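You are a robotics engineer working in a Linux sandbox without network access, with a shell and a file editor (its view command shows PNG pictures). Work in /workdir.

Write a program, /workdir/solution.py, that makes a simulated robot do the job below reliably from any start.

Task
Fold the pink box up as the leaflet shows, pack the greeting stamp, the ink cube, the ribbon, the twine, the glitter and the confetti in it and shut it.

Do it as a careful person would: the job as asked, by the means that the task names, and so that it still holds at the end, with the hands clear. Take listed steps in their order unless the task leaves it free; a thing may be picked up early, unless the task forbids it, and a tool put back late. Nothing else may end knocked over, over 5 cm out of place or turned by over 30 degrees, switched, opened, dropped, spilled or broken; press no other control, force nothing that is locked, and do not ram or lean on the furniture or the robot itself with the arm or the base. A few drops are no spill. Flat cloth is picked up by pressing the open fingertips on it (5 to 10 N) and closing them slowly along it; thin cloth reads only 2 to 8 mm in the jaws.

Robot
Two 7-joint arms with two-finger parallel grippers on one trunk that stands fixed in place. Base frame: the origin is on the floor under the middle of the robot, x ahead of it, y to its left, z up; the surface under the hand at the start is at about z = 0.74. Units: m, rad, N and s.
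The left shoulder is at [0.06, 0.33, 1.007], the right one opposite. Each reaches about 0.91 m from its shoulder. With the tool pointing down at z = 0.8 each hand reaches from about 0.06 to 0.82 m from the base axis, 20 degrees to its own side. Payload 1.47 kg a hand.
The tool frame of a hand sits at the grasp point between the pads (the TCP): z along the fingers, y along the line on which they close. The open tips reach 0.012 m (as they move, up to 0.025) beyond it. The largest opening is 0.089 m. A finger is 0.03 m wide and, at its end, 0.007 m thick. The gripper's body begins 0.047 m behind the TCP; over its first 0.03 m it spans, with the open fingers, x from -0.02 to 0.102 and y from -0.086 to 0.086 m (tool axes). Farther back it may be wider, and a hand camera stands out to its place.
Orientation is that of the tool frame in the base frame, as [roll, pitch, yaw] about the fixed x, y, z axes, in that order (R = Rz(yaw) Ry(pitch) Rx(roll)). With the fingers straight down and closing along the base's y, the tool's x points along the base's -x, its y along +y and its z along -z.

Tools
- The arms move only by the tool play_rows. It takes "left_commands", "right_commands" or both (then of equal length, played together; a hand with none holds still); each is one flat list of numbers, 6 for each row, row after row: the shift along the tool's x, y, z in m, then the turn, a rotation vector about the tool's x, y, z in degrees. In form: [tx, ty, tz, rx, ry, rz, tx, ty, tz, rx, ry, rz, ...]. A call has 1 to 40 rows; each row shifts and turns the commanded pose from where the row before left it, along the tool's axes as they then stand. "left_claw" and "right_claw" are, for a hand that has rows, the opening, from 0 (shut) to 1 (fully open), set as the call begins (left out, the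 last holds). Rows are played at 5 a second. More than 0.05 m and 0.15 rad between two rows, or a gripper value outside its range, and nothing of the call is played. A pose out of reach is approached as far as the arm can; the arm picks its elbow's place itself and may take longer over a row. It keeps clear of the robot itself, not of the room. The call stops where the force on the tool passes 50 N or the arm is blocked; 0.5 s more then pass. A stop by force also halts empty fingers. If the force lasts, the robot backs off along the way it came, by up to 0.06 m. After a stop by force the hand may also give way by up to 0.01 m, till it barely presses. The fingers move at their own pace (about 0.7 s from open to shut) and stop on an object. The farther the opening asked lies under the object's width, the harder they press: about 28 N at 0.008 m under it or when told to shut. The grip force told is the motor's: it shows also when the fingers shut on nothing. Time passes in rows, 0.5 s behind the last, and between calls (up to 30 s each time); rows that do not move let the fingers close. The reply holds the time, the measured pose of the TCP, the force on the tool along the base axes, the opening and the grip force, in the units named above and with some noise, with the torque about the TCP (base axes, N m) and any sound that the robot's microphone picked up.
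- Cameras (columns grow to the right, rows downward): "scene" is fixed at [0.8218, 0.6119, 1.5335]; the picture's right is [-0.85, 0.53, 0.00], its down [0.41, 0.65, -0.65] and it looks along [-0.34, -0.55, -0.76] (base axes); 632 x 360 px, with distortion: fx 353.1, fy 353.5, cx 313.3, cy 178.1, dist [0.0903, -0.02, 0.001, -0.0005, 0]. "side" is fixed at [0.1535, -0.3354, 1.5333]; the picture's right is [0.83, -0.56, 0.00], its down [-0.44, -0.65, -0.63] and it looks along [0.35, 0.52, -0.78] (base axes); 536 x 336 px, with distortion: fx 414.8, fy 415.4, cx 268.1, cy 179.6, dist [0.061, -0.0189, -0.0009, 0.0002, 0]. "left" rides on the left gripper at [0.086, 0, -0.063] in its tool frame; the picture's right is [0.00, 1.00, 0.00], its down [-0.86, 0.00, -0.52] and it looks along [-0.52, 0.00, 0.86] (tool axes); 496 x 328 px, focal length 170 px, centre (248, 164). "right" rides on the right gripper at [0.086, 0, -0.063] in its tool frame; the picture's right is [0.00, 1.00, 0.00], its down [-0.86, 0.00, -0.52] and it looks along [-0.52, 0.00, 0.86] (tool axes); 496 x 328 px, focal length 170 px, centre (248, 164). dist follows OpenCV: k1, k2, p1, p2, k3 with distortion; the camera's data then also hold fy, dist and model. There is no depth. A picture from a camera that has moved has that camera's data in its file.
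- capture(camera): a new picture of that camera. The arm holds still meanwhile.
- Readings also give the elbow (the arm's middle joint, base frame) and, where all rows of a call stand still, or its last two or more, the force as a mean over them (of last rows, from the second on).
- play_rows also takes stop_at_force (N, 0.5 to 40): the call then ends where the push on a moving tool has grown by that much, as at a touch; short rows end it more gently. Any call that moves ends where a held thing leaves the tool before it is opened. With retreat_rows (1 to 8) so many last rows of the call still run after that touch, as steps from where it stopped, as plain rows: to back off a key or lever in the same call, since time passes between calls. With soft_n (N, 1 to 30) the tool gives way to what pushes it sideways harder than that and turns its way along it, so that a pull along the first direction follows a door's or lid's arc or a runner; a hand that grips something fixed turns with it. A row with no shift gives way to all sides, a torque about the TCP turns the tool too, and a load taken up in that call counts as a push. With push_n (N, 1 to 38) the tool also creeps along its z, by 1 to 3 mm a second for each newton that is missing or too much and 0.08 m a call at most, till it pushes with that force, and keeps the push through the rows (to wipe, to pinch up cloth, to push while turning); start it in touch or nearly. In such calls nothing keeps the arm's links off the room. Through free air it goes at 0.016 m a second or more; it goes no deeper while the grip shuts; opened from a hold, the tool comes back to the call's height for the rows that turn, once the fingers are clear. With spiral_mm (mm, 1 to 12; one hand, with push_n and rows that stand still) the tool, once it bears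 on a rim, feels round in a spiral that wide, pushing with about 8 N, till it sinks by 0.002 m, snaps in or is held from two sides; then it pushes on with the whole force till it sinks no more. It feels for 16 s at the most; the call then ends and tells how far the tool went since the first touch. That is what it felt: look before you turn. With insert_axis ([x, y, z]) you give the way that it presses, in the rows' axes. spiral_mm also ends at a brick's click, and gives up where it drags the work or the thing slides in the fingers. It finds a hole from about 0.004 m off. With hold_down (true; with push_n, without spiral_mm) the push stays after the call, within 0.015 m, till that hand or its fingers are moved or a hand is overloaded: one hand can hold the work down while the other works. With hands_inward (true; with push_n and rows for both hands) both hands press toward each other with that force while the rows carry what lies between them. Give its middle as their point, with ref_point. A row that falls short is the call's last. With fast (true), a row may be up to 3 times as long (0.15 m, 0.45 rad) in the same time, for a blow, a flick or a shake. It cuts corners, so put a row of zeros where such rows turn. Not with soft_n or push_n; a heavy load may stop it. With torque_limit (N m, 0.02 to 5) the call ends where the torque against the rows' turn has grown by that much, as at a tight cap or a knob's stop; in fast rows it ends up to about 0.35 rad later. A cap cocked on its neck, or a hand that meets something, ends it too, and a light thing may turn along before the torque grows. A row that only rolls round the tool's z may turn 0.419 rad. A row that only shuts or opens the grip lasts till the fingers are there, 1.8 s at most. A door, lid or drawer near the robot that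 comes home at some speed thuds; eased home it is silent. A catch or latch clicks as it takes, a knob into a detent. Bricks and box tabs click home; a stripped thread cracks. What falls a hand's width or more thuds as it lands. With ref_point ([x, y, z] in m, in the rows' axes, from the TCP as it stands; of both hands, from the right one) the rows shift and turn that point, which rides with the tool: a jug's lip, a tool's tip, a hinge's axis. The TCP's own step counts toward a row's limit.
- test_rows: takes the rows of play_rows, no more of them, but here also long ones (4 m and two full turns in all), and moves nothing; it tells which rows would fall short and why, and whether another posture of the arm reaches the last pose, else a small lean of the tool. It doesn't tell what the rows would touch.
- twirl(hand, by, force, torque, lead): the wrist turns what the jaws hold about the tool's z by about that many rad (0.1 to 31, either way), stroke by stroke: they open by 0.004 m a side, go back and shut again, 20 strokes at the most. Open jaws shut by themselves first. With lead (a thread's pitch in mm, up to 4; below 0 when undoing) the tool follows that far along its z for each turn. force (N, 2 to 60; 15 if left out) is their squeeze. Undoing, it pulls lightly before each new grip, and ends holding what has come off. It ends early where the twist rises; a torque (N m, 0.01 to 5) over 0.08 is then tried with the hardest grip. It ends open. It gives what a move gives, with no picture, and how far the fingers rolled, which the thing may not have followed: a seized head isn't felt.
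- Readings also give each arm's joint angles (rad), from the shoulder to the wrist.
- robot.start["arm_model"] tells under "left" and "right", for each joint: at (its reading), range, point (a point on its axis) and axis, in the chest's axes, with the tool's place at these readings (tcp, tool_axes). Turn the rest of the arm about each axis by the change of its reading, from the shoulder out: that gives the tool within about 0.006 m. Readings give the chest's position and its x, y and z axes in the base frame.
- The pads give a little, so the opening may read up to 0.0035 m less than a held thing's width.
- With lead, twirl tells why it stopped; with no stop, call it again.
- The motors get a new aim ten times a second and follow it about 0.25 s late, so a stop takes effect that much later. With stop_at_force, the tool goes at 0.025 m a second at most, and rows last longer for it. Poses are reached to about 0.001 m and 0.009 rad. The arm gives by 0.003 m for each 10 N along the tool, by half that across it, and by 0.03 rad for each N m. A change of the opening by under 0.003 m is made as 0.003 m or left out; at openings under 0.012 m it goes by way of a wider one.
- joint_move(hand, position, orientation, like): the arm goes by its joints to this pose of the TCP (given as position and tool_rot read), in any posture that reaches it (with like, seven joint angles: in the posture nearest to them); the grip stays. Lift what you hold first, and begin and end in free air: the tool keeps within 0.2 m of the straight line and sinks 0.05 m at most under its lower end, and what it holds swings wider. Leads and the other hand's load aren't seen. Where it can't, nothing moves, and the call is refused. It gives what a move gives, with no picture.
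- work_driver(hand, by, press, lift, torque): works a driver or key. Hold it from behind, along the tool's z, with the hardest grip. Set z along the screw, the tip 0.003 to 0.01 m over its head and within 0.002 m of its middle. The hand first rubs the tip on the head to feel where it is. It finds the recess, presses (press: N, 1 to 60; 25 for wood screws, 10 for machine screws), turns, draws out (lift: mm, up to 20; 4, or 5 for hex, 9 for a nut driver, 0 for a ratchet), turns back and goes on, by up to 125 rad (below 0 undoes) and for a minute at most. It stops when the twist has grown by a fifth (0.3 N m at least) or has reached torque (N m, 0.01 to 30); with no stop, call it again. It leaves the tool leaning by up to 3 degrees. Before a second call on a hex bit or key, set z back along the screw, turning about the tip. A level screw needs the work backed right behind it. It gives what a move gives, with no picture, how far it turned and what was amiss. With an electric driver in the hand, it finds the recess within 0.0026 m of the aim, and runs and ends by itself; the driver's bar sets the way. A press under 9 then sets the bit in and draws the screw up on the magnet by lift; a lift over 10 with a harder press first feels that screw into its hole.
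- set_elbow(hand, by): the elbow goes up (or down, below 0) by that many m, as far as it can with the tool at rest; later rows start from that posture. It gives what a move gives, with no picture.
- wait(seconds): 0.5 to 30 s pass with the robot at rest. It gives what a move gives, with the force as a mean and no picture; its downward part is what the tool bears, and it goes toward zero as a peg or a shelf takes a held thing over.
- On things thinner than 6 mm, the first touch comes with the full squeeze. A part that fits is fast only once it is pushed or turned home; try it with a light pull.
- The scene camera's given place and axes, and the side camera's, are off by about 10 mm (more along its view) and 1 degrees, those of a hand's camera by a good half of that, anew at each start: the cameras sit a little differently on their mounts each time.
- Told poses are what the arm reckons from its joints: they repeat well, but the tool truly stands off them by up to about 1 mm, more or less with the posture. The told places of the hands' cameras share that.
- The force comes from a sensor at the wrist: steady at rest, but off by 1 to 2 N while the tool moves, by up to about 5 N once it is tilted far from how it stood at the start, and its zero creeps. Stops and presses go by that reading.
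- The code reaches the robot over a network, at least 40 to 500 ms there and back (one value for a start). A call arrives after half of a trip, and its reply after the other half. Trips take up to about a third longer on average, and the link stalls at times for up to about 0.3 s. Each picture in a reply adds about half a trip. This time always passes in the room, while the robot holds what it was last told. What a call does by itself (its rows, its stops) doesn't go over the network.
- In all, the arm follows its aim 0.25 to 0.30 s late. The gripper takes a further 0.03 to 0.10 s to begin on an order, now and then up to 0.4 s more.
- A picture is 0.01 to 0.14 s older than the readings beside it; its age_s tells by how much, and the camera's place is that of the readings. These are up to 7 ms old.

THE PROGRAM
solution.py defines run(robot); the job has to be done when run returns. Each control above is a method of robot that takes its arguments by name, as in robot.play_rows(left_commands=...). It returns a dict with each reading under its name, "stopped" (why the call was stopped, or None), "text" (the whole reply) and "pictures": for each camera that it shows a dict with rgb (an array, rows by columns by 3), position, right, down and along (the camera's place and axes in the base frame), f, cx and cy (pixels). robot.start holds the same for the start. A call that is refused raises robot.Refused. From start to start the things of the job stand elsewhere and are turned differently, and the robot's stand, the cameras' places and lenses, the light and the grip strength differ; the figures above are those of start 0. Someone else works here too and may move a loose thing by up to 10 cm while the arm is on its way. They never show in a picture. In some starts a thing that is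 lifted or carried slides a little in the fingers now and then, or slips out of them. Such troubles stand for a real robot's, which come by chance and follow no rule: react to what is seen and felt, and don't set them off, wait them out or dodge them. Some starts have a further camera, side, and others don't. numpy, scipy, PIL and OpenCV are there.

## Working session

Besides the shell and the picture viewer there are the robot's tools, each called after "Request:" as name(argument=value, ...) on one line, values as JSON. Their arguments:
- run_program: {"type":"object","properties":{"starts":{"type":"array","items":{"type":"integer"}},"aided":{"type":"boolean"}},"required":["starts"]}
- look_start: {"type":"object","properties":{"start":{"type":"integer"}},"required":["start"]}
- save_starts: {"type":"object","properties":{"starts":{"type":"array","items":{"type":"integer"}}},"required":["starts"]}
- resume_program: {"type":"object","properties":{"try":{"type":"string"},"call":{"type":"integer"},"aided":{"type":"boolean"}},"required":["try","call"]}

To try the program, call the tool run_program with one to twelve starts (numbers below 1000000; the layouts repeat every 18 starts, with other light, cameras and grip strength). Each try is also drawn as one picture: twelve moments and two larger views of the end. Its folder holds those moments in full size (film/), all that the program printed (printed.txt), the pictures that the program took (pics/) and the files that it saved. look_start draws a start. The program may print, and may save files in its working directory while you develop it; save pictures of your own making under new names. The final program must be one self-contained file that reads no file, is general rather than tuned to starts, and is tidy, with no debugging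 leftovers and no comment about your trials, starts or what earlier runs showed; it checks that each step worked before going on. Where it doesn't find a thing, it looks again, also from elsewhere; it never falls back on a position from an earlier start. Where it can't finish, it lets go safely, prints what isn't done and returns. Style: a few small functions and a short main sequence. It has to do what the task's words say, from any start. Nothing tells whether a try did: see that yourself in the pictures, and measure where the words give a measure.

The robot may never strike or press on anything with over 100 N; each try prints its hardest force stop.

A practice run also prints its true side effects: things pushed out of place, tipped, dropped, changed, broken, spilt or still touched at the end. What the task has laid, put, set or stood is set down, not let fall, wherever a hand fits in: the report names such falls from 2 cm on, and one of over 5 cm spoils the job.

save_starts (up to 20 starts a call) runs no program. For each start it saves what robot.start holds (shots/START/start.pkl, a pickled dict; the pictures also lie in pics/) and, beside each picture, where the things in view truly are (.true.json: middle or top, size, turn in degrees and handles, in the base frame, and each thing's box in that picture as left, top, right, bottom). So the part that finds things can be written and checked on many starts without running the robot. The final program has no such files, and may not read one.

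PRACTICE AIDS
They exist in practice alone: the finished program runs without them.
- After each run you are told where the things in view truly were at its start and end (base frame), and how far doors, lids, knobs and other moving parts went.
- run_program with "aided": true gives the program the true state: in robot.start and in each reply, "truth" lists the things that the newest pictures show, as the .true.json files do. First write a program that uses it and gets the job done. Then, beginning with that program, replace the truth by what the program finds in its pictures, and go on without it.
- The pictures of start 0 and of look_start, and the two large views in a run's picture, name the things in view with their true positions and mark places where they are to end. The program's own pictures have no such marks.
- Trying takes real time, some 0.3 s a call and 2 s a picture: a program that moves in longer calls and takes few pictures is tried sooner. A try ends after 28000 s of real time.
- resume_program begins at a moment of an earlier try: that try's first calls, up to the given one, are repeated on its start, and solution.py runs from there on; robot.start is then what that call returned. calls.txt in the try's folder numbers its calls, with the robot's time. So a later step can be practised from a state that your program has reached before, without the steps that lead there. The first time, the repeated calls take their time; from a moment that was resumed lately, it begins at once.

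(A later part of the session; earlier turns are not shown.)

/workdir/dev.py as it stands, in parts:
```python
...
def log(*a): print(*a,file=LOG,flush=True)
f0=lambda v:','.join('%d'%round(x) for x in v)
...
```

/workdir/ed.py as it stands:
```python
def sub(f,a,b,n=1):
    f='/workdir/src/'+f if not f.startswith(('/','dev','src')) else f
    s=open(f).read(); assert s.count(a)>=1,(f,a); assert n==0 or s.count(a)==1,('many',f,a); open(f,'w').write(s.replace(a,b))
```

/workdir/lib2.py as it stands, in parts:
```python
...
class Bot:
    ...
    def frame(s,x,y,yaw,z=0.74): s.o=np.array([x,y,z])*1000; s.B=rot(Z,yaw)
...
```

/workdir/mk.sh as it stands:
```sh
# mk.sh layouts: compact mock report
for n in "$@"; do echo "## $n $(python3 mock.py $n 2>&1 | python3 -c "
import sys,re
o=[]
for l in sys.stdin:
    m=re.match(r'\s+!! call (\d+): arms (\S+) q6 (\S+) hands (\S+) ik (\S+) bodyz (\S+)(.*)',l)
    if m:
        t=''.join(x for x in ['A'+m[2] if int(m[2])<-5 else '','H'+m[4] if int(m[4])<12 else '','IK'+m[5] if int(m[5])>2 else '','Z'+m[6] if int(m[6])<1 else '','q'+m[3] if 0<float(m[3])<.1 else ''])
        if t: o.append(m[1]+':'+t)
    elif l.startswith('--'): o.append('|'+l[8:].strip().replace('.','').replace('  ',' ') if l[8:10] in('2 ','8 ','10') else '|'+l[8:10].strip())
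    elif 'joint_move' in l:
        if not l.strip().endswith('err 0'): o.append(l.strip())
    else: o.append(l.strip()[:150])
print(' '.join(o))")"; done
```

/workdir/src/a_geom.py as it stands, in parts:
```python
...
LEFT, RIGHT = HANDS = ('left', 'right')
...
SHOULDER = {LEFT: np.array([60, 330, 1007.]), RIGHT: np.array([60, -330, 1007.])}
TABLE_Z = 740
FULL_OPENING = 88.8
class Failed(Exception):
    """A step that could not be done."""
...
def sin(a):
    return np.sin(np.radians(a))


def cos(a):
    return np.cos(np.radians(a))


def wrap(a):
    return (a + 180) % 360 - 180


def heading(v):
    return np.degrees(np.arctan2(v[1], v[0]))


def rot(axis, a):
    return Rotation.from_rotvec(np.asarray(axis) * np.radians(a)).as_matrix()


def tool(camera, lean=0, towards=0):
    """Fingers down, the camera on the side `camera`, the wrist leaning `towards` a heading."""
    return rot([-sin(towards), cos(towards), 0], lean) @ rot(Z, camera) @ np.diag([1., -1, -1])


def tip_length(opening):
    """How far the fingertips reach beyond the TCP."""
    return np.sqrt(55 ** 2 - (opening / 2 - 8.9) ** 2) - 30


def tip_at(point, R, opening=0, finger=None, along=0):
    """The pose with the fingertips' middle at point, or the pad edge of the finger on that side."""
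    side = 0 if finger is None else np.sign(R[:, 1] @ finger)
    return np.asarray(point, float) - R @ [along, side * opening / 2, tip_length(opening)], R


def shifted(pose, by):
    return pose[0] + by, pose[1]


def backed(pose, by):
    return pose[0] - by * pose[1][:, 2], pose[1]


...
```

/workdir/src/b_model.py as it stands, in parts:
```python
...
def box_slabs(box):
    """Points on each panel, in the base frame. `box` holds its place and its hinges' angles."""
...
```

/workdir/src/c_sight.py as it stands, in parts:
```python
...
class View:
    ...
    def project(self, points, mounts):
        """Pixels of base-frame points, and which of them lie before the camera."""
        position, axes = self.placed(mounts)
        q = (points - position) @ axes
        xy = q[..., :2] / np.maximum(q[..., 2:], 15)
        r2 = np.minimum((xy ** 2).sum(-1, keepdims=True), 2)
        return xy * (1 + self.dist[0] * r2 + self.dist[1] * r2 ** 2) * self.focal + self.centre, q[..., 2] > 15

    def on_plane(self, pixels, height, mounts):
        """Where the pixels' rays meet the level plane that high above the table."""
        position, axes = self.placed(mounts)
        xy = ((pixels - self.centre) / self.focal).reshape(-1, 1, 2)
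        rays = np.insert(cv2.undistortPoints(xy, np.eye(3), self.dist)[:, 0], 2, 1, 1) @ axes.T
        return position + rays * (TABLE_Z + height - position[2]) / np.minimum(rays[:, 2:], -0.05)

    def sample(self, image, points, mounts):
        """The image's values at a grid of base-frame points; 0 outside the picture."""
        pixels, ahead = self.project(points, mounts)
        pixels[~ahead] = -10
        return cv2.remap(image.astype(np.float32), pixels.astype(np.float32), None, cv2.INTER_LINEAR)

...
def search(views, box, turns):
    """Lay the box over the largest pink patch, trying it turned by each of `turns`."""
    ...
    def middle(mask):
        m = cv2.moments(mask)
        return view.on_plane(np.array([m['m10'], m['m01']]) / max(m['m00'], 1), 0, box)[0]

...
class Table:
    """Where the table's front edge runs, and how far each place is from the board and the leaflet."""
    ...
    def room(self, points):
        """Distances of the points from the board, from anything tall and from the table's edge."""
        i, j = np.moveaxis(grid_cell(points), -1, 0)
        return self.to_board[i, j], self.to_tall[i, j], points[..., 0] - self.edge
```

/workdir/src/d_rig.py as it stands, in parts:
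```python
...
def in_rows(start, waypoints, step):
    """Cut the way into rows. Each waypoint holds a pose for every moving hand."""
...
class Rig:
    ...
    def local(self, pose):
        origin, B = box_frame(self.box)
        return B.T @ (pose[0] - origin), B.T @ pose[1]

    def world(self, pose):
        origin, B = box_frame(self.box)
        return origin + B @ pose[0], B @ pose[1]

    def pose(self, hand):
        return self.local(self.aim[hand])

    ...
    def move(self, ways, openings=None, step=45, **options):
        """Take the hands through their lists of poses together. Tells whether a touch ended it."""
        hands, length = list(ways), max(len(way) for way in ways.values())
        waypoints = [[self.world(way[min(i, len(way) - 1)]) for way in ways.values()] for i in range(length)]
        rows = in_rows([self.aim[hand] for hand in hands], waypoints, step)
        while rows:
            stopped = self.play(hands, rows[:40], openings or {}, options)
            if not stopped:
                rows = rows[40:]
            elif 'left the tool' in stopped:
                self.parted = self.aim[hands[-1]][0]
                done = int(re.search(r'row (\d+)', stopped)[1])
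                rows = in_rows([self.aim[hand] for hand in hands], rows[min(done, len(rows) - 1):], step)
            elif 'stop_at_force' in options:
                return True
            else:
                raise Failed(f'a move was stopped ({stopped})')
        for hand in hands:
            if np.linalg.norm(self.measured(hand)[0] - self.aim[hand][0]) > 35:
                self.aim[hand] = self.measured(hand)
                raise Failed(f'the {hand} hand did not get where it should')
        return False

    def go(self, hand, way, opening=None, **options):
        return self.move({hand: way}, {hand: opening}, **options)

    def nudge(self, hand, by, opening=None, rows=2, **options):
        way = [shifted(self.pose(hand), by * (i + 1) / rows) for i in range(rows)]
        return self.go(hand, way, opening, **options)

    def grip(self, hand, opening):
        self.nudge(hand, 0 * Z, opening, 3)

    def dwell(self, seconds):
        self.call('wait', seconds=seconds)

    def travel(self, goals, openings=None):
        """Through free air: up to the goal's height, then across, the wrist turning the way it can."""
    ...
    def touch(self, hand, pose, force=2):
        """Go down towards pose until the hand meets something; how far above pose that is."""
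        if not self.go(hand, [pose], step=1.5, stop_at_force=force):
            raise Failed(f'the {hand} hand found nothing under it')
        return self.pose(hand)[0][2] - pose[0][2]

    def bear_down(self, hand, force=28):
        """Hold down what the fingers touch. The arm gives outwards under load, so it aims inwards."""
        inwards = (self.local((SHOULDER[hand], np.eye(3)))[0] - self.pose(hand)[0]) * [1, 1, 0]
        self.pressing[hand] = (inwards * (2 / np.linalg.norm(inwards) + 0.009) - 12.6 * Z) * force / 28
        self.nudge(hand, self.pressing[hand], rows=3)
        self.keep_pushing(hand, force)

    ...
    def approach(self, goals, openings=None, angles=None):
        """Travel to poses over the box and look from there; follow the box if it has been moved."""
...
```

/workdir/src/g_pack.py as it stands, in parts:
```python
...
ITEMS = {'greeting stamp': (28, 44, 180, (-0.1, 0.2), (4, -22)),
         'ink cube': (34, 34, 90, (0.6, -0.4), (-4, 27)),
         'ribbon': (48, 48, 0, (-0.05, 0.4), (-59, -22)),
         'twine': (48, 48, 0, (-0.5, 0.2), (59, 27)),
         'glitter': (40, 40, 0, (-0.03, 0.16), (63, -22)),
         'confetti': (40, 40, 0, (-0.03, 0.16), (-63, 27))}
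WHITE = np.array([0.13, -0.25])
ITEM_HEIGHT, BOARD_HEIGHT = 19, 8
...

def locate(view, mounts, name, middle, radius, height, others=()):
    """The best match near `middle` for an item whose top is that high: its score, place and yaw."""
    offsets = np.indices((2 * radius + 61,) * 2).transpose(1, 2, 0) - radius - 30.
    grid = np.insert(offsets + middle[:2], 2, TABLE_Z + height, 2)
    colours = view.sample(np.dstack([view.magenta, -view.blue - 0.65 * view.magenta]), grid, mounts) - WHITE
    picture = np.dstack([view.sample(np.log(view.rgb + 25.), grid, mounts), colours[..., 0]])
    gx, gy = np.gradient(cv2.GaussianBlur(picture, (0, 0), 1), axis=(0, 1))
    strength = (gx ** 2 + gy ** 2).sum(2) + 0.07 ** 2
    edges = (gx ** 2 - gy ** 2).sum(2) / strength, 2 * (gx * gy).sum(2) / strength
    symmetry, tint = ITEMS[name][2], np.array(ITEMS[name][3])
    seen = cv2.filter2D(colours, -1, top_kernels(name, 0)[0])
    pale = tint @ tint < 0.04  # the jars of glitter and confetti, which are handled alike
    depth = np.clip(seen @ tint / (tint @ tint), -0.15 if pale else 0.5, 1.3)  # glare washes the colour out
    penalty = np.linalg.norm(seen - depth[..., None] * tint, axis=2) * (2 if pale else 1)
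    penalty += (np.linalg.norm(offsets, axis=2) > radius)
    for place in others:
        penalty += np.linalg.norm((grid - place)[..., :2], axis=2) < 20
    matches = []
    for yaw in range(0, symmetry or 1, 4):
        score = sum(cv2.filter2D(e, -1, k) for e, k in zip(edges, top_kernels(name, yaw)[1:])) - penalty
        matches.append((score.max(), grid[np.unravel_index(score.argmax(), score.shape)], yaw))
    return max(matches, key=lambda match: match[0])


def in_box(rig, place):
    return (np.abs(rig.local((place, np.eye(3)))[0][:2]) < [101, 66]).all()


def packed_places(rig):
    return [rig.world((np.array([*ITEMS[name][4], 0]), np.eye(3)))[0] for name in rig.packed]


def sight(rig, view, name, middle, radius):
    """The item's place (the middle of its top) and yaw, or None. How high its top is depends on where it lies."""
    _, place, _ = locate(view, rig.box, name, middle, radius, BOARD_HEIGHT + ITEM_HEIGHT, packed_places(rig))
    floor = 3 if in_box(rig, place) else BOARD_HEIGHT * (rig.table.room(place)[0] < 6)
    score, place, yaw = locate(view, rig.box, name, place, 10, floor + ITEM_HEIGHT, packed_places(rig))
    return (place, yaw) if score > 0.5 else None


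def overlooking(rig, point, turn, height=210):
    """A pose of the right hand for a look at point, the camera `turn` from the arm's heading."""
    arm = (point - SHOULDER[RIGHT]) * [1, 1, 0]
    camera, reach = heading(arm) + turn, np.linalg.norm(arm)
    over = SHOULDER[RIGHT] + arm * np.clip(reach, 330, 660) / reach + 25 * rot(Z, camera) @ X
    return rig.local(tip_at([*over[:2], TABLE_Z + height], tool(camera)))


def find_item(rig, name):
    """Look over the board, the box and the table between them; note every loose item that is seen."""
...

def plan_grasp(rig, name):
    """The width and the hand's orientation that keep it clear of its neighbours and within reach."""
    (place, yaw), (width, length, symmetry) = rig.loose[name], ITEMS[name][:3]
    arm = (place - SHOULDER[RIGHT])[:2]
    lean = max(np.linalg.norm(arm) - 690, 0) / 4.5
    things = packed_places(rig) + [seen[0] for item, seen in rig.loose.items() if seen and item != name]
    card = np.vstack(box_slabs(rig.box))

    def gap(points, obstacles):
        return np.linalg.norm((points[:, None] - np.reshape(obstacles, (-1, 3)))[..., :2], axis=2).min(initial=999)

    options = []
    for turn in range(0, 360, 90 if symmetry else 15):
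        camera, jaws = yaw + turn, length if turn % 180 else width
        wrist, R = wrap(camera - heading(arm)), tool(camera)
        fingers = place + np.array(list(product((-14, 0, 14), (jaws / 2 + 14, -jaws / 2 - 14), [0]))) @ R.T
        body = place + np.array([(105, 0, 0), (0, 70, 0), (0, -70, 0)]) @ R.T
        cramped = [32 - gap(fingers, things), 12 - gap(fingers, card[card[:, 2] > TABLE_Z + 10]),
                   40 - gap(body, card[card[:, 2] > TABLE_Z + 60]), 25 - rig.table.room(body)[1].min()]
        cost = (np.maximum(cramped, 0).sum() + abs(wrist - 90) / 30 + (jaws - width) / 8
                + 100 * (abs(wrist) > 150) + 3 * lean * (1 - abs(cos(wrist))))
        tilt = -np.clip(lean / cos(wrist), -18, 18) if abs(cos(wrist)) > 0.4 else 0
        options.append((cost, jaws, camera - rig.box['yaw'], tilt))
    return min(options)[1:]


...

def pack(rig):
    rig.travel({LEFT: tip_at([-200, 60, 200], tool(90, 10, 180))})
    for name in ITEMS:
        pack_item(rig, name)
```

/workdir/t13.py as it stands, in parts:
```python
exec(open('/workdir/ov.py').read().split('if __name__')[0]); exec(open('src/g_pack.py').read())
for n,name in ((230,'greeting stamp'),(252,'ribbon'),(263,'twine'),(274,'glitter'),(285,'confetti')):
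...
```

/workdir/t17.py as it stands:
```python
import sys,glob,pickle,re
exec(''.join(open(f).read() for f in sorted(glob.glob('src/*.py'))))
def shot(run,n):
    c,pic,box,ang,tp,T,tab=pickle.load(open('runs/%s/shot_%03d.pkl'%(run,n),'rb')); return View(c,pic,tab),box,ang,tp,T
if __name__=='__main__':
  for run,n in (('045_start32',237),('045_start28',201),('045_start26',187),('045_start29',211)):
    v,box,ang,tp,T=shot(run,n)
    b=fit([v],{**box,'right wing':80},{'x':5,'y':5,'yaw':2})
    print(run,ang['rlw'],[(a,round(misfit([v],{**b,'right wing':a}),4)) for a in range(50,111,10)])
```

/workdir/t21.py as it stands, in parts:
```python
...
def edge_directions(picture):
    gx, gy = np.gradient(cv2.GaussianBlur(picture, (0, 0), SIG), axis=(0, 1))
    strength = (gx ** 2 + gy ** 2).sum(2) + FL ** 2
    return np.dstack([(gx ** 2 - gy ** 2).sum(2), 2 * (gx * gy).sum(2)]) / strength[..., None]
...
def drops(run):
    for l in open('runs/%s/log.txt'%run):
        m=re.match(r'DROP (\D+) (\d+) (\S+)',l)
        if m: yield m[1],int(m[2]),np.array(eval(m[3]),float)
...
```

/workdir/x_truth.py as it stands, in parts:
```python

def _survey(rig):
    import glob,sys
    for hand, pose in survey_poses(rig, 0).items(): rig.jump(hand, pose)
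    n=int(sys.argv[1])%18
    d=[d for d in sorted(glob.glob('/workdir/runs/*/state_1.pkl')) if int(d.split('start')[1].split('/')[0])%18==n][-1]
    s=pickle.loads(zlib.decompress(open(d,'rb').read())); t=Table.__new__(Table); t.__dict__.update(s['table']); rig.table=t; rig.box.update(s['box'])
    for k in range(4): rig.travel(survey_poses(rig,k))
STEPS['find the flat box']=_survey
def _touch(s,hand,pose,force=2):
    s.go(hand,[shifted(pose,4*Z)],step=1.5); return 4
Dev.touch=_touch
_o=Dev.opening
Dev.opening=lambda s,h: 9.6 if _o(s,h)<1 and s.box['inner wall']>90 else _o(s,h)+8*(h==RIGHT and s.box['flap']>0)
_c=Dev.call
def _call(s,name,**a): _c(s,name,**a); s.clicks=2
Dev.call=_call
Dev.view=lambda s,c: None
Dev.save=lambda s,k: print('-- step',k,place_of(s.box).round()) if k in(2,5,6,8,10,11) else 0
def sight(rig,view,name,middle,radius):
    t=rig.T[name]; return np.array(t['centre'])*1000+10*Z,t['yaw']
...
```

```bash
cd /workdir; cp -r src src_050; python3 - <<'E'
from ed import sub
f='g_pack.py'
sub(f,'''def locate(view, mounts, name, middle, radius, height, others=()):
    """The best match near `middle` for an item whose top is that high: its score, place and yaw."""
    offsets = np.indices((2 * radius + 61,) * 2).transpose(1, 2, 0) - radius - 30.
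    grid = np.insert(offsets + middle[:2], 2, TABLE_Z + height, 2)
    colours = view.sample(np.dstack([view.magenta, -view.blue - 0.65 * view.magenta]), grid, mounts) - WHITE
    picture = np.dstack([view.sample(np.log(view.rgb + 25.), grid, mounts), colours[..., 0]])
    gx, gy = np.gradient(cv2.GaussianBlur(picture, (0, 0), 1), axis=(0, 1))
    strength = (gx ** 2 + gy ** 2).sum(2) + 0.07 ** 2
    edges = (gx ** 2 - gy ** 2).sum(2) / strength, 2 * (gx * gy).sum(2) / strength
''','''def edge_directions(view, grid, mounts, blur):
    """The edges on a grid of points, as the cosine and sine of twice their direction."""
    picture = view.sample(np.dstack([np.log(view.rgb + 25.), view.magenta]), grid, mounts)
    gx, gy = np.gradient(cv2.GaussianBlur(picture, (0, 0), blur), axis=(0, 1))
    strength = (gx ** 2 + gy ** 2).sum(2) + 0.07 ** 2
    return (gx ** 2 - gy ** 2).sum(2) / strength, 2 * (gx * gy).sum(2) / strength


def locate(view, mounts, name, middle, radius, height, others):
    """The best match near `middle` for an item whose top is that high: its score, place and yaw."""
    offsets = np.indices((2 * radius + 61,) * 2).transpose(1, 2, 0) - radius - 30.
    grid = np.insert(offsets + middle[:2], 2, TABLE_Z + height, 2)
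    colours = view.sample(np.dstack([view.magenta, -view.blue - 0.65 * view.magenta]), grid, mounts) - WHITE
    edges = edge_directions(view, grid, mounts, 1)
''')
sub(f,'''def packed_places(rig):
    return [rig.world((np.array([*ITEMS[name][4], 0]), np.eye(3)))[0] for name in rig.packed]
''','''def floor_under(rig, place):
    return 3 if in_box(rig, place) else BOARD_HEIGHT * (rig.table.room(place)[0] < 6)


def packed_places(rig):
    return [rig.world((np.array([*ITEMS[name][4], 3 + ITEM_HEIGHT]), np.eye(3)))[0] for name in rig.packed]


def other_places(rig, name):
    return packed_places(rig) + [seen[0] for item, seen in rig.loose.items() if seen and item != name]
''')
sub(f,'''    floor = 3 if in_box(rig, place) else BOARD_HEIGHT * (rig.table.room(place)[0] < 6)
    score, place, yaw = locate(view, rig.box, name, place, 10, floor + ITEM_HEIGHT, packed_places(rig))
''','''    height = floor_under(rig, place) + ITEM_HEIGHT
    score, place, yaw = locate(view, rig.box, name, place, 10, height, packed_places(rig))
''')
s=open('src/g_pack.py').read()
a=s.index('def plan_grasp'); b=s.index('def pack(rig)')
s=s[:a]+'''def lying_ways(name):
    """Each way in which an item may come to rest: its yaw, the hand's turns that suit it, and its corners.

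    It may be tilted about one of its edges, or lie on top of another item.
    """
    width, length, symmetry = ITEMS[name][:3]
    round_it = np.arange(45, 405, 90 if symmetry else 15)
    rim = np.c_[length * cos(round_it), width * sin(round_it)] / (2 ** 0.5 if symmetry else 2)
    corners = np.vstack([np.insert(rim, 2, z, 1) for z in (-ITEM_HEIGHT / 2, ITEM_HEIGHT / 2)])
    for yaw, raised in product(range(0, symmetry or 1, 10), (0, ITEM_HEIGHT)):
        yield yaw, None, corners @ rot(Z, yaw).T + (ITEM_HEIGHT / 2 + raised) * Z
    for tilt, edge, axis in product((-60, -30, 30, 60, 90), (0, 90)[:1 + (length > width)], range(0, 180, 15)):
        tilted = corners @ (rot(Z, axis) @ rot(Y, tilt) @ rot(Z, edge)).T
        yield axis - edge, (edge, edge + 180), tilted - tilted[:, 2].min() * Z


def outline_match(view, mounts, edges, points, middle):
    """How well the outline of the points fits the edges, for each shift on their 2 mm grid."""
    seen = view.on_plane(view.project(points, mounts)[0], 20, mounts)[:, :2] - middle
    hull = cv2.convexHull((seen[:, ::-1] * 2 + 90).astype(np.int32))
    mask = cv2.resize(cv2.fillConvexPoly(np.zeros((180, 180), np.float32), hull, 1), (45, 45), None, 0, 0, cv2.INTER_AREA)
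    gx, gy = np.gradient(cv2.GaussianBlur(mask, (0, 0), 0.7))
    kernel = np.dstack([gx ** 2 - gy ** 2, 2 * gx * gy]) / (gx ** 2 + gy ** 2).sum()
    return cv2.matchTemplate(np.dstack(edges), kernel, cv2.TM_CCORR)


def match_fallen(rig, views, name, middle):
    """The best match near `middle` for an item that may lie in any way: its score, place, yaw and the hand's turns."""
    matches, ways = [], list(lying_ways(name))
    for tile in middle[:2] + list(product((-70, 0, 70), repeat=2)):
        grid = np.insert(np.indices((81, 81)).transpose(1, 2, 0) * 2. - 80 + tile, 2, TABLE_Z + 20, 2)
        edges = [edge_directions(view, grid, rig.box, 0.6) for view in views]
        for yaw, turns, corners in ways:
            fits = np.mean([outline_match(view, rig.box, e, corners + [*tile, TABLE_Z + 3], tile)
                            for view, e in zip(views, edges)], 0)
            place = grid[22:, 22:][np.unravel_index(fits.argmax(), fits.shape)] * [1, 1, 0]
            place[2] = TABLE_Z + floor_under(rig, place) + corners[:, 2].mean() + ITEM_HEIGHT / 2
            if all(np.linalg.norm(place - thing) > 17 for thing in other_places(rig, name)):
                matches.append((fits.max(), place, yaw, turns))
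    return max(matches, key=lambda match: match[0])


def plan_grasp(rig, name, turns=None):
    """The width and the hand's orientation that keep it clear of its neighbours and within reach."""
    (place, yaw), (width, length, symmetry) = rig.loose[name], ITEMS[name][:3]
    arm = (place - SHOULDER[RIGHT])[:2]
    lean = max(np.linalg.norm(arm) - 690, 0) / 4.5
    things, card = other_places(rig, name), np.vstack(box_slabs(rig.box))

    def gap(points, obstacles):
        return np.linalg.norm((points[:, None] - np.reshape(obstacles, (-1, 3)))[..., :2], axis=2).min(initial=999)

    options = []
    for turn in turns or range(0, 360, 90 if symmetry else 15):
        camera, jaws = yaw + turn, length if turn % 180 else width
        wrist, R = wrap(camera - heading(arm)), tool(camera)
        fingers = place + np.array(list(product((-14, 0, 14), (jaws / 2 + 14, -jaws / 2 - 14), [0]))) @ R.T
        body = place + np.array([(105, 0, 0), (0, 70, 0), (0, -70, 0)]) @ R.T
        cramped = [32 - gap(fingers, things), 12 - gap(fingers, card[card[:, 2] > TABLE_Z + 10]),
                   40 - gap(body, card[card[:, 2] > TABLE_Z + 60]), 25 - rig.table.room(body)[1].min()]
        cost = (np.maximum(cramped, 0).sum() + abs(wrist - 90) / 30 + (jaws - width) / 8
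                + 100 * (abs(wrist) > 150) + 3 * lean * (1 - abs(cos(wrist))))
        tilt = -np.clip(lean / cos(wrist), -18, 18) if abs(cos(wrist)) > 0.4 else 0
        options.append((cost, jaws, camera - rig.box['yaw'], tilt))
    return min(options)[1:]


def take(rig, name, width, camera, tilt):
    """Lower the open jaws round the item, off the box's walls, and close them. Tells whether they hold it."""
    place, _ = rig.loose.pop(name)
    (x, y, top), R = rig.local((place, np.eye(3)))[0], tool(camera, tilt, camera)
    by_wall, opening = abs(x) < 130 and abs(y) < 80, width + 20
    if in_box(rig, place):
        x, y, opening = np.clip(x, -81, 81), np.clip(y, -38, 43), width + 10
    elif by_wall:
        x = np.sign(x) * max(abs(x), 122)

    def tips(z):
        return tip_at([x, y, z + 15 * sin(abs(tilt))], R, opening)

    rig.travel({RIGHT: tips(90)}, {RIGHT: opening})
    rig.go(RIGHT, [tips(56 if by_wall else top + 8)])
    if not rig.go(RIGHT, [tips(top - 12)], step=4, stop_at_force=3):
        rig.go(RIGHT, [tips(top - 20)], step=1.5, stop_at_force=2)
        rig.nudge(RIGHT, (tip_length(width) - tip_length(opening) + 2.5) * Z)
        rig.grip(RIGHT, width - 8)
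        if abs(rig.opening(RIGHT) - width) < 5:
            return True
        rig.grip(RIGHT, opening)
    rig.go(RIGHT, [tips(100)])
    return False


def pick_up(rig, name):
    """Take the item from above. Tells the width and the hand's tilt, or None if it has to be found anew."""
    if not rig.loose.get(name):
        find_item(rig, name)
    for _ in range(3):
        width, camera, tilt = plan_grasp(rig, name)
        place, yaw = rig.loose[name]
        top = rig.local((place, np.eye(3)))[0]
        rig.travel({RIGHT: tip_at([*top[:2], 100], tool(camera, tilt, camera), width)}, {RIGHT: width + 40})
        seen = rig.loose[name] = sight(rig, rig.view(RIGHT), name, place, 80)
        if not seen:
            return None
        if np.linalg.norm(seen[0] - place) < 15 and abs(wrap(4 * (seen[1] - yaw))) < 30:
            break
    return (width, tilt) if take(rig, name, width, camera, tilt) else None


def lay_flat(rig, width):
    """Beside the box, lean an item that is held on edge so far over that it settles on its face."""
    spots = [rig.world((np.array([165, y, 0]), np.eye(3)))[0] for y in (-20, 15, 50)]
    spot = max(spots, key=lambda spot: rig.table.room(spot)[0])
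    above = [tip_at(rig.local((spot + z * Z, np.eye(3)))[0], tool(270, -35, 270), width) for z in (95, 45, 0)]
    rig.travel({RIGHT: above[0]})
    rig.go(RIGHT, above[:2])
    rig.touch(RIGHT, above[2])
    rig.grip(RIGHT, width + 20)
    rig.go(RIGHT, [above[0]])
    return [spot - 30 * Y, spot + 30 * Y]


def pick_up_fallen(rig, name):
    """Look along the way on which the item slipped out, and take it as it lies. Tells what pick_up tells."""
    views, way = [], rig.parted
    for point, turn in zip(way + way[::-1], (135, 135, -45, -45)):
        rig.travel({RIGHT: overlooking(rig, point, turn)}, {RIGHT: FULL_OPENING})
        views.append(rig.view(RIGHT))
    score, place, yaw, on_edge = match_fallen(rig, views, name, np.mean(way, 0))
    if score < 0.3:
        rig.parted = None
        return None
    rig.loose[name] = place, yaw
    width, camera, tilt = plan_grasp(rig, name, on_edge)
    if not take(rig, name, width, camera, tilt):
        rig.parted = [place - 30 * Y, place + 30 * Y]
    elif on_edge:
        rig.parted = lay_flat(rig, width)
    else:
        return width, tilt
    return None


def put_in(rig, name, width, tilt):
    """Carry the item low over the side wall and set it down in its place. Tells whether it got there."""
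    R, (x, y) = tool(270, tilt, 270), ITEMS[name][4]

    def at(x, y, z):
        return tip_at([x, y, z + 15 * sin(abs(tilt))], R, width)

    def held():
        return rig.opening(RIGHT) > width - 5

    p, Q = rig.pose(RIGHT)
    rig.parted = None
    rig.go(RIGHT, [(np.array([*p[:2], at(0, 0, 62)[0][2]]), Q)])
    if p[0] > 100 and held():
        rig.travel({RIGHT: at(190, 3, 62)})
        if held():
            rig.go(RIGHT, [at(max(x, 60), 3, 62), at(x, y, 62)])
    if held():
        rig.approach({RIGHT: at(x, y, 62)})
        rig.go(RIGHT, [at(x, y, 62)])
    for aside in np.sign(y) * np.array([0, 6, -6, 12, -12]):  # it may have slid in the jaws
        if not held():
            return False
        if not rig.go(RIGHT, [at(x, y + aside, 55), at(x, y + aside, 16)], step=4, stop_at_force=3):
            rig.touch(RIGHT, at(x, y + aside, -3))
            arrived = held()
            rig.grip(RIGHT, width + 7)
            rig.go(RIGHT, [at(x, y + aside, 90), at(190, 0, 100)])
            return arrived
        rig.go(RIGHT, [at(x, y + aside, 62)])
    raise Failed(f'there is no room for the {name}')


def pack_item(rig, name):
    rig.parted = None
    for _ in range(10):
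        grasp = pick_up_fallen(rig, name) if rig.parted else pick_up(rig, name)
        if grasp and put_in(rig, name, *grasp):
            rig.packed.add(name)
            rig.box['packed'] = 1
            return
    raise Failed(f'the {name} could not be packed')


'''+s[b:]
open('src/g_pack.py','w').write(s)
sub('d_rig.py','''                self.parted = self.aim[hands[-1]][0]
                done = int(re.search(r'row (\\d+)', stopped)[1])
                rows = in_rows([self.aim[hand] for hand in hands], rows[min(done, len(rows) - 1):], step)
''','''                done = min(int(re.search(r'row (\\d+)', stopped)[1]), len(rows) - 1)
                self.parted = [rows[max(done - 5, 0)][-1][0], self.aim[hands[-1]][0]]
                rows = in_rows([self.aim[hand] for hand in hands], rows[done:], step)
''')
E
cat > t22.py <<'E'
from t17 import *
import time,zlib
from t21 import drops
class R0(Rig):
    def __init__(s): pass
def mkrig(run,box,T,name):
    r=R0(); d=pickle.loads(zlib.decompress(open('runs/%s/state_10.pkl'%run,'rb').read())); r.table=Table.__new__(Table); r.table.__dict__.update(d['table']); r.box=box; r.packed=set()
    r.loose={k:(np.array(T[k]['centre'])*1000+9.5*Z,0) for k in ITEMS if k!=name and k in T}; return r
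if __name__=='__main__':
    for name,n,mid in drops('053_start39'):
        S=[shot('053_start39',k) for k in (n-4,n-2,n)]; T=S[-1][4]; box=S[0][1]; t=time.time()
        r=match_fallen(mkrig('053_start39',box,T,name),[s[0] for s in S],name,mid); c=np.array(T[name]['centre'])*1000+9.5*Z
        print(name[:5],'%.2f'%r[0],(r[1]-c).round(),r[2:],'true',T[name]['tilt'],T[name]['yaw'],'%.1fs'%(time.time()-t))
E
python3 t22.py
```

```text
glitt 0.62 [0. 1. 0.] (90, (0, 180)) true 84 -175.0 2.1s
greet 0.47 [0. 3. 0.] (0, (90, 270)) true 90 -176.0 4.7s
ribbo 0.63 [0. 1. 0.] (90, (0, 180)) true 90 -176.0 2.9s
ink c 0.64 [0. 1. 0.] (0, None) true 180 96.0 2.8s
confe 0.37 [-13.   2.   2.] (90, (0, 180)) true 84 -179.0 2.5s
twine 0.65 [1. 0. 0.] (0, (0, 180)) true 90 93.0 3.8s
```

```bash
cd /workdir; python3 - <<'E'
from ed import sub
f='g_pack.py'
s=open('src/g_pack.py').read()
a=s.index('def lay_flat'); b=s.index('def put_in')
s=s[:a]+'''def lay_flat(rig, width):
    """Beside the box, lean an item that is held on edge so far over that it settles on its face."""
    y = max((-25, 10, 45), key=lambda y: rig.table.room(rig.point([160, y, 0]))[0])
    way = [tip_at([140, y, z], tool(180, -35, 180), width) for z in (95, 45, 0)]
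    rig.parted = rig.point([160, y, 0])
    rig.travel({RIGHT: way[0]})
    rig.go(RIGHT, way[:2])
    rig.touch(RIGHT, way[2])
    rig.grip(RIGHT, width + 20)
    rig.go(RIGHT, [backed(rig.pose(RIGHT), 50), way[0]])


def pick_up_fallen(rig, name):
    """Look where the item left the jaws and take it as it lies. Tells what pick_up tells."""
    views = []
    for aside, turn in ((35, 135), (-35, 135), (-35, -45), (35, -45)):
        rig.travel({RIGHT: overlooking(rig, rig.parted + aside * Y, turn)}, {RIGHT: FULL_OPENING})
        views.append(rig.view(RIGHT))
    score, place, yaw, on_edge = match_fallen(rig, views, name, rig.parted)
    if score < 0.3:
        rig.parted = None
        return None
    rig.parted, rig.loose[name] = place, (place, yaw)
    width, camera, tilt = plan_grasp(rig, name, on_edge)
    if take(rig, name, width, camera, tilt):
        return lay_flat(rig, width) if on_edge else (width, tilt)
    return None


'''+s[b:]
open('src/g_pack.py','w').write(s)
sub(f,'''    rig.parted = None
    rig.go(RIGHT, [(np.array''','''    rig.parted = rig.point([x, y, 0])
    rig.go(RIGHT, [(np.array''')
sub(f,"grasp = pick_up_fallen(rig, name) if rig.parted else pick_up(rig, name)","grasp = pick_up(rig, name) if rig.parted is None else pick_up_fallen(rig, name)")
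sub(f,"rig.world((np.array([*ITEMS[name][4], 3 + ITEM_HEIGHT]), np.eye(3)))[0]","rig.point([*ITEMS[name][4], 3 + ITEM_HEIGHT])")
sub(f,"(np.abs(rig.local((place, np.eye(3)))[0][:2]) < [101, 66]).all()","(np.abs(rig.spot(place)[:2]) < [101, 66]).all()")
sub(f,"rig.local((place, np.eye(3)))[0], tool","rig.spot(place), tool")
sub(f,'''        top = rig.local((place, np.eye(3)))[0]
        rig.travel({RIGHT: tip_at([*top[:2], 100], tool(camera, tilt, camera), width)}, {RIGHT: width + 40})''','''        above = tip_at([*rig.spot(place)[:2], 100], tool(camera, tilt, camera), width)
        rig.travel({RIGHT: above}, {RIGHT: width + 40})''')
sub('d_rig.py','''                done = min(int(re.search(r'row (\\d+)', stopped)[1]), len(rows) - 1)
                self.parted = [rows[max(done - 5, 0)][-1][0], self.aim[hands[-1]][0]]
                rows = in_rows([self.aim[hand] for hand in hands], rows[done:], step)
''','''                done = min(int(re.search(r'row (\\d+)', stopped)[1]), len(rows) - 1)
                self.parted = rows[max(done - 4, 0)][-1][0]  # the stop comes some rows late
                rows = in_rows([self.aim[hand] for hand in hands], rows[done:], step)
''')
sub('d_rig.py','''    def pose(self, hand):''','''    def spot(self, point):
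        """A base-frame point in the box frame."""
        return self.local((point, np.eye(3)))[0]

    def point(self, spot):
        """A box-frame point in the base frame."""
        return self.world((np.array(spot, float), np.eye(3)))[0]

    def pose(self, hand):''')
sub('d_rig.py',"self.local((SHOULDER[hand], np.eye(3)))[0]","self.spot(SHOULDER[hand])")
E
cat > x_slip.py <<'E'

_put_in=put_in; _done=set(); _rng=None
def put_in(rig,name,width,tilt):
    global _rng
    _rng=_rng or np.random.default_rng(int(rig.box['x']*1000))
    if name in _done or _rng.random()<0.45: _done.add(name); return _put_in(rig,name,width,tilt)
    _done.add(name); R=tool(270,tilt,270); at=lambda x,y,z: tip_at([x, y, z + 15 * sin(abs(tilt))], R, width)
    p,Q=rig.pose(RIGHT); rig.go(RIGHT,[(np.array([*p[:2],at(0,0,62)[0][2]]),Q)])
    u=_rng.random(); X0,Y0=ITEMS[name][4]
    if u<0.12:
        rig.go(RIGHT,[shifted(rig.pose(RIGHT),(np.array([190,3,0])-p)*[1,1,0]*_rng.uniform(0.2,0.8))]); x,y=rig.pose(RIGHT)[0][:2]
    else:
        x=_rng.uniform(82,122) if u<0.7 else _rng.uniform(X0,85); y=3 if x>60 or X0>59 else np.interp(x,[X0,60],[Y0,3])
        rig.travel({RIGHT:at(190,3,62)}); rig.go(RIGHT,[at(x,y,62)])
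    rig.grip(RIGHT,FULL_OPENING); rig.parted=rig.point([x+_rng.uniform(-55,25),y,0]); rig.dwell(1)
    t=rig.T[name]; log('DROP',name,rig.n,'from %d,%d'%(x,y),f0(rig.spot(np.array(t['centre'])*1000)),t['tilt'],t['yaw'])
    return False
E
cat >> dev.py <<'E'
_match=match_fallen
def match_fallen(rig,views,name,middle):
    r=_match(rig,views,name,middle); t=rig.T.get(name)
    log('  FALLEN',rig.n,name[:4],f0(middle),'%.2f'%r[0],r[2:],t and (f0(r[1]-np.array(t['centre'])*1000-9.5*Z),'true',f0(rig.spot(np.array(t['centre'])*1000)),t['tilt'],t['yaw']))
    return r
E
python3 build.py x_truth.py; bash mk.sh 1 2; python3 build.py x_slip.py
```

```text
## 1 |2 [445 185 -86] |5 89:A-45 90:A-45 91:A-58 92:A-58 93:A-40 94:A-22 96:A-19 97:A-15 |6 |8 [395 185 -86] 186:H6 187:H-2 |10 [405 180 -86] |11 DONE sim time 610 calls 306 wall 461
## 2 |2 [465 205 -86] |5 89:A-63 90:A-63 91:A-71 92:A-71 93:A-49 94:A-30 96:A-24 97:A-20 |6 |8 [395 185 -86] 186:H6 187:H-2 |10 [435 180 -86] |11 DONE sim time 610 calls 306 wall 483
```

Request:
run_program(starts=[54,55,56,57,58,59,60,62,65,66,68,71], aided=true)

```text
start 54: the program ran to its end; ended at 1039 s after 558 calls; force stops 0; side effects: ribbon was let fall 4 cm into its place; glitter was let fall 4 cm into its place; picture: runs/054_start54/film.png
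truly, at the start (base frame, m): pink box middle [0.427, 0.223, 0.741], turned -42.0 degrees; greeting stamp middle [0.494, -0.064, 0.757], turned -89.0 degrees; pink box inside top [0.428, 0.224, 0.743], turned -42.0 degrees; ink cube middle [0.491, -0.154, 0.757], turned -103.0 degrees; ribbon middle [0.671, -0.08, 0.757], turned -104.0 degrees; twine middle [0.663, -0.171, 0.757], turned -86.0 degrees; glitter middle [0.582, -0.069, 0.757], turned -88.0 degrees; confetti middle [0.574, -0.16, 0.757], turned -102.0 degrees; pink box front wall middle [0.367, 0.155, 0.741], turned to -0.0 degrees (shut 90.0, open 0.0); pink box wall top middle [0.349, 0.135, 0.741], turned to -0.0 degrees (shut 90.0, open 0.0); pink box back wall middle [0.486, 0.291, 0.741], turned to -0.0 degrees (shut 90.0, open 0.0); pink box right side middle [0.52, 0.14, 0.741], turned to 0.0 degrees (shut 90.0, open 0.0); pink box inner wall middle [0.331, 0.116, 0.741], turned to -0.0 degrees (shut 90.0, open 0.0); project board middle [0.58, -0.117, 0.744], turned -95.0 degrees; pink box right front ear middle [0.459, 0.071, 0.741], turned to -0.0 degrees (shut 90.0, open 0.0); pink box left side middle [0.333, 0.306, 0.741], turned to 0.0 degrees (shut 90.0, open 0.0)
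truly, at the end (base frame, m): pink box middle [0.402, 0.182, 0.741], turned -85.0 degrees; greeting stamp middle [0.383, 0.177, 0.752], turned 5.0 degrees; pink box inside top [0.404, 0.182, 0.743], turned -85.0 degrees; ink cube middle [0.431, 0.189, 0.752], turned 5.0 degrees; ribbon middle [0.378, 0.237, 0.752], turned 61.0 degrees; twine middle [0.435, 0.129, 0.752], turned 93.0 degrees; glitter middle [0.412, 0.092, 0.763], turned 5.0 degrees; confetti middle [0.389, 0.12, 0.752], turned -22.0 degrees; pink box wall top middle [0.339, 0.176, 0.789], turned to 82.4 degrees (shut 90.0, open 0.0); pink box left front ear middle [0.333, 0.249, 0.765], turned to 89.6 degrees (shut 90.0, open 0.0); pink box left side middle [0.393, 0.283, 0.765], turned to 89.1 degrees (shut 90.0, open 0.0); pink box inner wall middle [0.343, 0.177, 0.766], turned to 96.7 degrees (shut 90.0, open 0.0); pink box front wall middle [0.335, 0.176, 0.765], turned to 89.4 degrees (shut 90.0, open 0.0); pink box left back ear middle [0.46, 0.263, 0.765], turned to 87.5 degrees (shut 90.0, open 0.0); pink box back wall middle [0.488, 0.189, 0.755], turned to 35.7 degrees (shut 90.0, open 0.0); pink box right front ear middle [0.345, 0.104, 0.766], turned to 89.6 degrees (shut 90.0, open 0.0)
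truly, parts that move: pink box front wall turns from 90 (shut) to 0 (open) degrees: -0 at the start, -0 to 90.6 on the way, 89.4 at the end; pink box wall top turns from 90 (shut) to 0 (open) degrees: -0 at the start, -0 to 98.4 on the way, 82.4 at the end; pink box back wall turns from 90 (shut) to 0 (open) degrees: -0 at the start, -0.4 to 85.8 on the way, 35.7 at the end; pink box right side turns from 90 (shut) to 0 (open) degrees: 0 at the start, 0 to 138.3 on the way, 88.8 at the end; pink box inner wall turns from 90 (shut) to 0 (open) degrees: -0 at the start, -0 to 109.3 on the way, 96.7 at the end; pink box right front ear turns from 90 (shut) to 0 (open) degrees: -0 at the start, -7.9 to 98.9 on the way, 89.6 at the end; pink box left side turns from 90 (shut) to 0 (open) degrees: 0 at the start, 0 to 140.2 on the way, 89.1 at the end; pink box left back ear turns from 90 (shut) to 0 (open) degrees: 0 at the start, -11.8 to 171.6 on the way, 87.5 at the end
FAILED 10 pack the supplies the confetti could not be packed call 555

start 55: the program ran to its end; ended at 710 s after 392 calls; force stops 0; side effects: none; picture: runs/054_start55/film.png
truly, at the start (base frame, m): pink box middle [0.462, 0.108, 0.741], turned -55.0 degrees; greeting stamp middle [0.461, -0.142, 0.757], turned 174.0 degrees; pink box inside top [0.463, 0.109, 0.743], turned -55.0 degrees; ink cube middle [0.372, -0.127, 0.757], turned 160.0 degrees; ribbon middle [0.422, -0.315, 0.757], turned 159.0 degrees; twine middle [0.332, -0.296, 0.757], turned 177.0 degrees; glitter middle [0.445, -0.228, 0.757], turned 175.0 degrees; confetti middle [0.355, -0.208, 0.757], turned 161.0 degrees; pink box front wall middle [0.387, 0.056, 0.741], turned to -0.0 degrees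 (shut 90.0, open 0.0); pink box wall top middle [0.365, 0.041, 0.741], turned to -0.0 degrees (shut 90.0, open 0.0); pink box inner wall middle [0.344, 0.026, 0.741], turned to -0.0 degrees (shut 90.0, open 0.0); project board middle [0.397, -0.22, 0.744], turned 168.0 degrees; pink box left front ear middle [0.314, 0.158, 0.741], turned to -0.0 degrees (shut 90.0, open 0.0); pink box right front ear middle [0.457, -0.048, 0.741], turned to -0.0 degrees (shut 90.0, open 0.0); pink box left side middle [0.39, 0.211, 0.741], turned to 0.0 degrees (shut 90.0, open 0.0); pink box right side middle [0.533, 0.005, 0.741], turned to 0.0 degrees (shut 90.0, open 0.0)
truly, at the end (base frame, m): pink box middle [0.404, 0.184, 0.741], turned -86.0 degrees; greeting stamp middle [0.383, 0.18, 0.752], turned -176.0 degrees; pink box inside top [0.406, 0.184, 0.743], turned -86.0 degrees; ink cube middle [0.432, 0.191, 0.752], turned -176.0 degrees; ribbon middle [0.378, 0.243, 0.752], turned -108.0 degrees; twine middle [0.435, 0.129, 0.752], turned 177.0 degrees; glitter middle [0.43, 0.249, 0.752], turned -106.0 degrees; confetti middle [0.387, 0.12, 0.752], turned -135.0 degrees; pink box wall top middle [0.341, 0.18, 0.789], turned to 82.5 degrees (shut 90.0, open 0.0); pink box lid flap middle [0.349, 0.18, 0.772], turned to 87.8 degrees (shut 90.0, open 0.0); pink box front wall middle [0.338, 0.18, 0.765], turned to 89.4 degrees (shut 90.0, open 0.0); pink box inner wall middle [0.345, 0.18, 0.766], turned to 96.5 degrees (shut 90.0, open 0.0); pink box lid middle [0.412, 0.185, 0.79], turned to 91.6 degrees (shut 90.0, open 0.0); pink box right front ear middle [0.346, 0.107, 0.766], turned to 89.6 degrees (shut 90.0, open 0.0); pink box back wall middle [0.472, 0.189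, 0.765], turned to 87.2 degrees (shut 90.0, open 0.0); pink box left front ear middle [0.336, 0.252, 0.765], turned to 89.6 degrees (shut 90.0, open 0.0)
truly, parts that move: pink box front wall turns from 90 (shut) to 0 (open) degrees: -0 at the start, -0 to 90.5 on the way, 89.4 at the end; pink box wall top turns from 90 (shut) to 0 (open) degrees: -0 at the start, -0 to 98.1 on the way, 82.5 at the end; pink box inner wall turns from 90 (shut) to 0 (open) degrees: -0 at the start, -0 to 106.5 on the way, 96.5 at the end; pink box left front ear turns from 90 (shut) to 0 (open) degrees: -0 at the start, -11.7 to 99.8 on the way, 89.6 at the end; pink box right front ear turns from 90 (shut) to 0 (open) degrees: -0 at the start, -8.7 to 101.1 on the way, 89.6 at the end; pink box left side turns from 90 (shut) to 0 (open) degrees: 0 at the start, 0 to 140.1 on the way, 89.1 at the end; pink box right side turns from 90 (shut) to 0 (open) degrees: 0 at the start, 0 to 138.7 on the way, 88.8 at the end; pink box left back ear turns from 90 (shut) to 0 (open) degrees: 0 at the start, -11.6 to 171.9 on the way, 89.4 at the end
DONE

start 56: the program ran to its end; ended at 909 s after 417 calls; force stops 0; side effects: greeting stamp was let fall 5 cm into its place; picture: runs/054_start56/film.png
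truly, at the start (base frame, m): pink box middle [0.522, 0.199, 0.741], turned -72.0 degrees; greeting stamp middle [0.741, -0.166, 0.757], turned 83.0 degrees; pink box inside top [0.523, 0.199, 0.743], turned -72.0 degrees; ink cube middle [0.756, -0.078, 0.757], turned 69.0 degrees; ribbon middle [0.567, -0.126, 0.757], turned 68.0 degrees; twine middle [0.589, -0.036, 0.757], turned 86.0 degrees; glitter middle [0.654, -0.149, 0.757], turned 84.0 degrees; confetti middle [0.675, -0.06, 0.757], turned 70.0 degrees; pink box inner wall middle [0.385, 0.154, 0.741], turned to -0.0 degrees (shut 90.0, open 0.0); pink box wall top middle [0.41, 0.162, 0.741], turned to -0.0 degrees (shut 90.0, open 0.0); project board middle [0.663, -0.102, 0.744], turned 77.0 degrees; pink box front wall middle [0.436, 0.171, 0.741], turned to -0.0 degrees (shut 90.0, open 0.0); pink box right front ear middle [0.473, 0.051, 0.741], turned to -0.0 degrees (shut 90.0, open 0.0); napkin middle [0.493, -0.569, 0.761], its own corners [[0.503, -0.525, 0.74], [0.546, -0.615, 0.747], [0.427, -0.682, 0.74], [0.38, -0.516, 0.74]], 35% lying open; pink box left front ear middle [0.395, 0.289, 0.741], turned to -0.0 degrees (shut 90.0, open 0.0); napkin middle [0.708, -0.582, 0.763], its own corners [[0.728, -0.554, 0.742], [0.759, -0.623, 0.76], [0.783, -0.635, 0.787], [0.615, -0.649, 0.74]], 27% lying open
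truly, at the end (base frame, m): pink box middle [0.435, 0.18, 0.741], turned -86.0 degrees; greeting stamp middle [0.435, -0.013, 0.749], turned -155.0 degrees; pink box inside top [0.437, 0.18, 0.743], turned -86.0 degrees; ink cube middle [0.756, -0.078, 0.757], turned 69.0 degrees; ribbon middle [0.567, -0.126, 0.757], turned 68.0 degrees; twine middle [0.589, -0.035, 0.757], turned 86.0 degrees; glitter middle [0.654, -0.149, 0.757], turned 84.0 degrees; confetti middle [0.675, -0.06, 0.757], turned 70.0 degrees; pink box right lid wing middle [0.588, 0.096, 0.821], turned to 95.9 degrees (shut 90.0, open 0.0); project board middle [0.663, -0.102, 0.744], turned 77.0 degrees; pink box right back ear middle [0.504, 0.11, 0.765], turned to 88.4 degrees (shut 90.0, open 0.0); pink box left lid wing middle [0.574, 0.286, 0.821], turned to 94.9 degrees (shut 90.0, open 0.0); pink box right side middle [0.442, 0.078, 0.765], turned to 88.8 degrees (shut 90.0, open 0.0); pink box left side middle [0.427, 0.282, 0.765], turned to 88.8 degrees (shut 90.0, open 0.0); pink box lid middle [0.589, 0.192, 0.805], turned to -0.5 degrees (shut 90.0, open 0.0); pink box lid flap middle [0.635, 0.195, 0.86], turned to 66.2 degrees (shut 90.0, open 0.0)
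truly, parts that move: pink box inner wall turns from 90 (shut) to 0 (open) degrees: -0 at the start, -0 to 106.2 on the way, 96.6 at the end; pink box wall top turns from 90 (shut) to 0 (open) degrees: -0 at the start, -0 to 98.6 on the way, 82.4 at the end; pink box front wall turns from 90 (shut) to 0 (open) degrees: -0 at the start, -0 to 90.5 on the way, 89.4 at the end; pink box right front ear turns from 90 (shut) to 0 (open) degrees: -0 at the start, -7.8 to 97.9 on the way, 89.6 at the end; pink box left front ear turns from 90 (shut) to 0 (open) degrees: -0 at the start, -9.4 to 95.5 on the way, 89.6 at the end; pink box left side turns from 90 (shut) to 0 (open) degrees: 0 at the start, 0 to 139 on the way, 88.8 at the end; pink box right side turns from 90 (shut) to 0 (open) degrees: 0 at the start, 0 to 138.3 on the way, 88.8 at the end; pink box left back ear turns from 90 (shut) to 0 (open) degrees: 0 at the start, -9.3 to 172 on the way, 93.7 at the end
FAILED 10 pack the supplies the greeting stamp could not be packed call 414

start 57: the program ran to its end; ended at 983 s after 456 calls; force stops 0; side effects: none; picture: runs/054_start57/film.png
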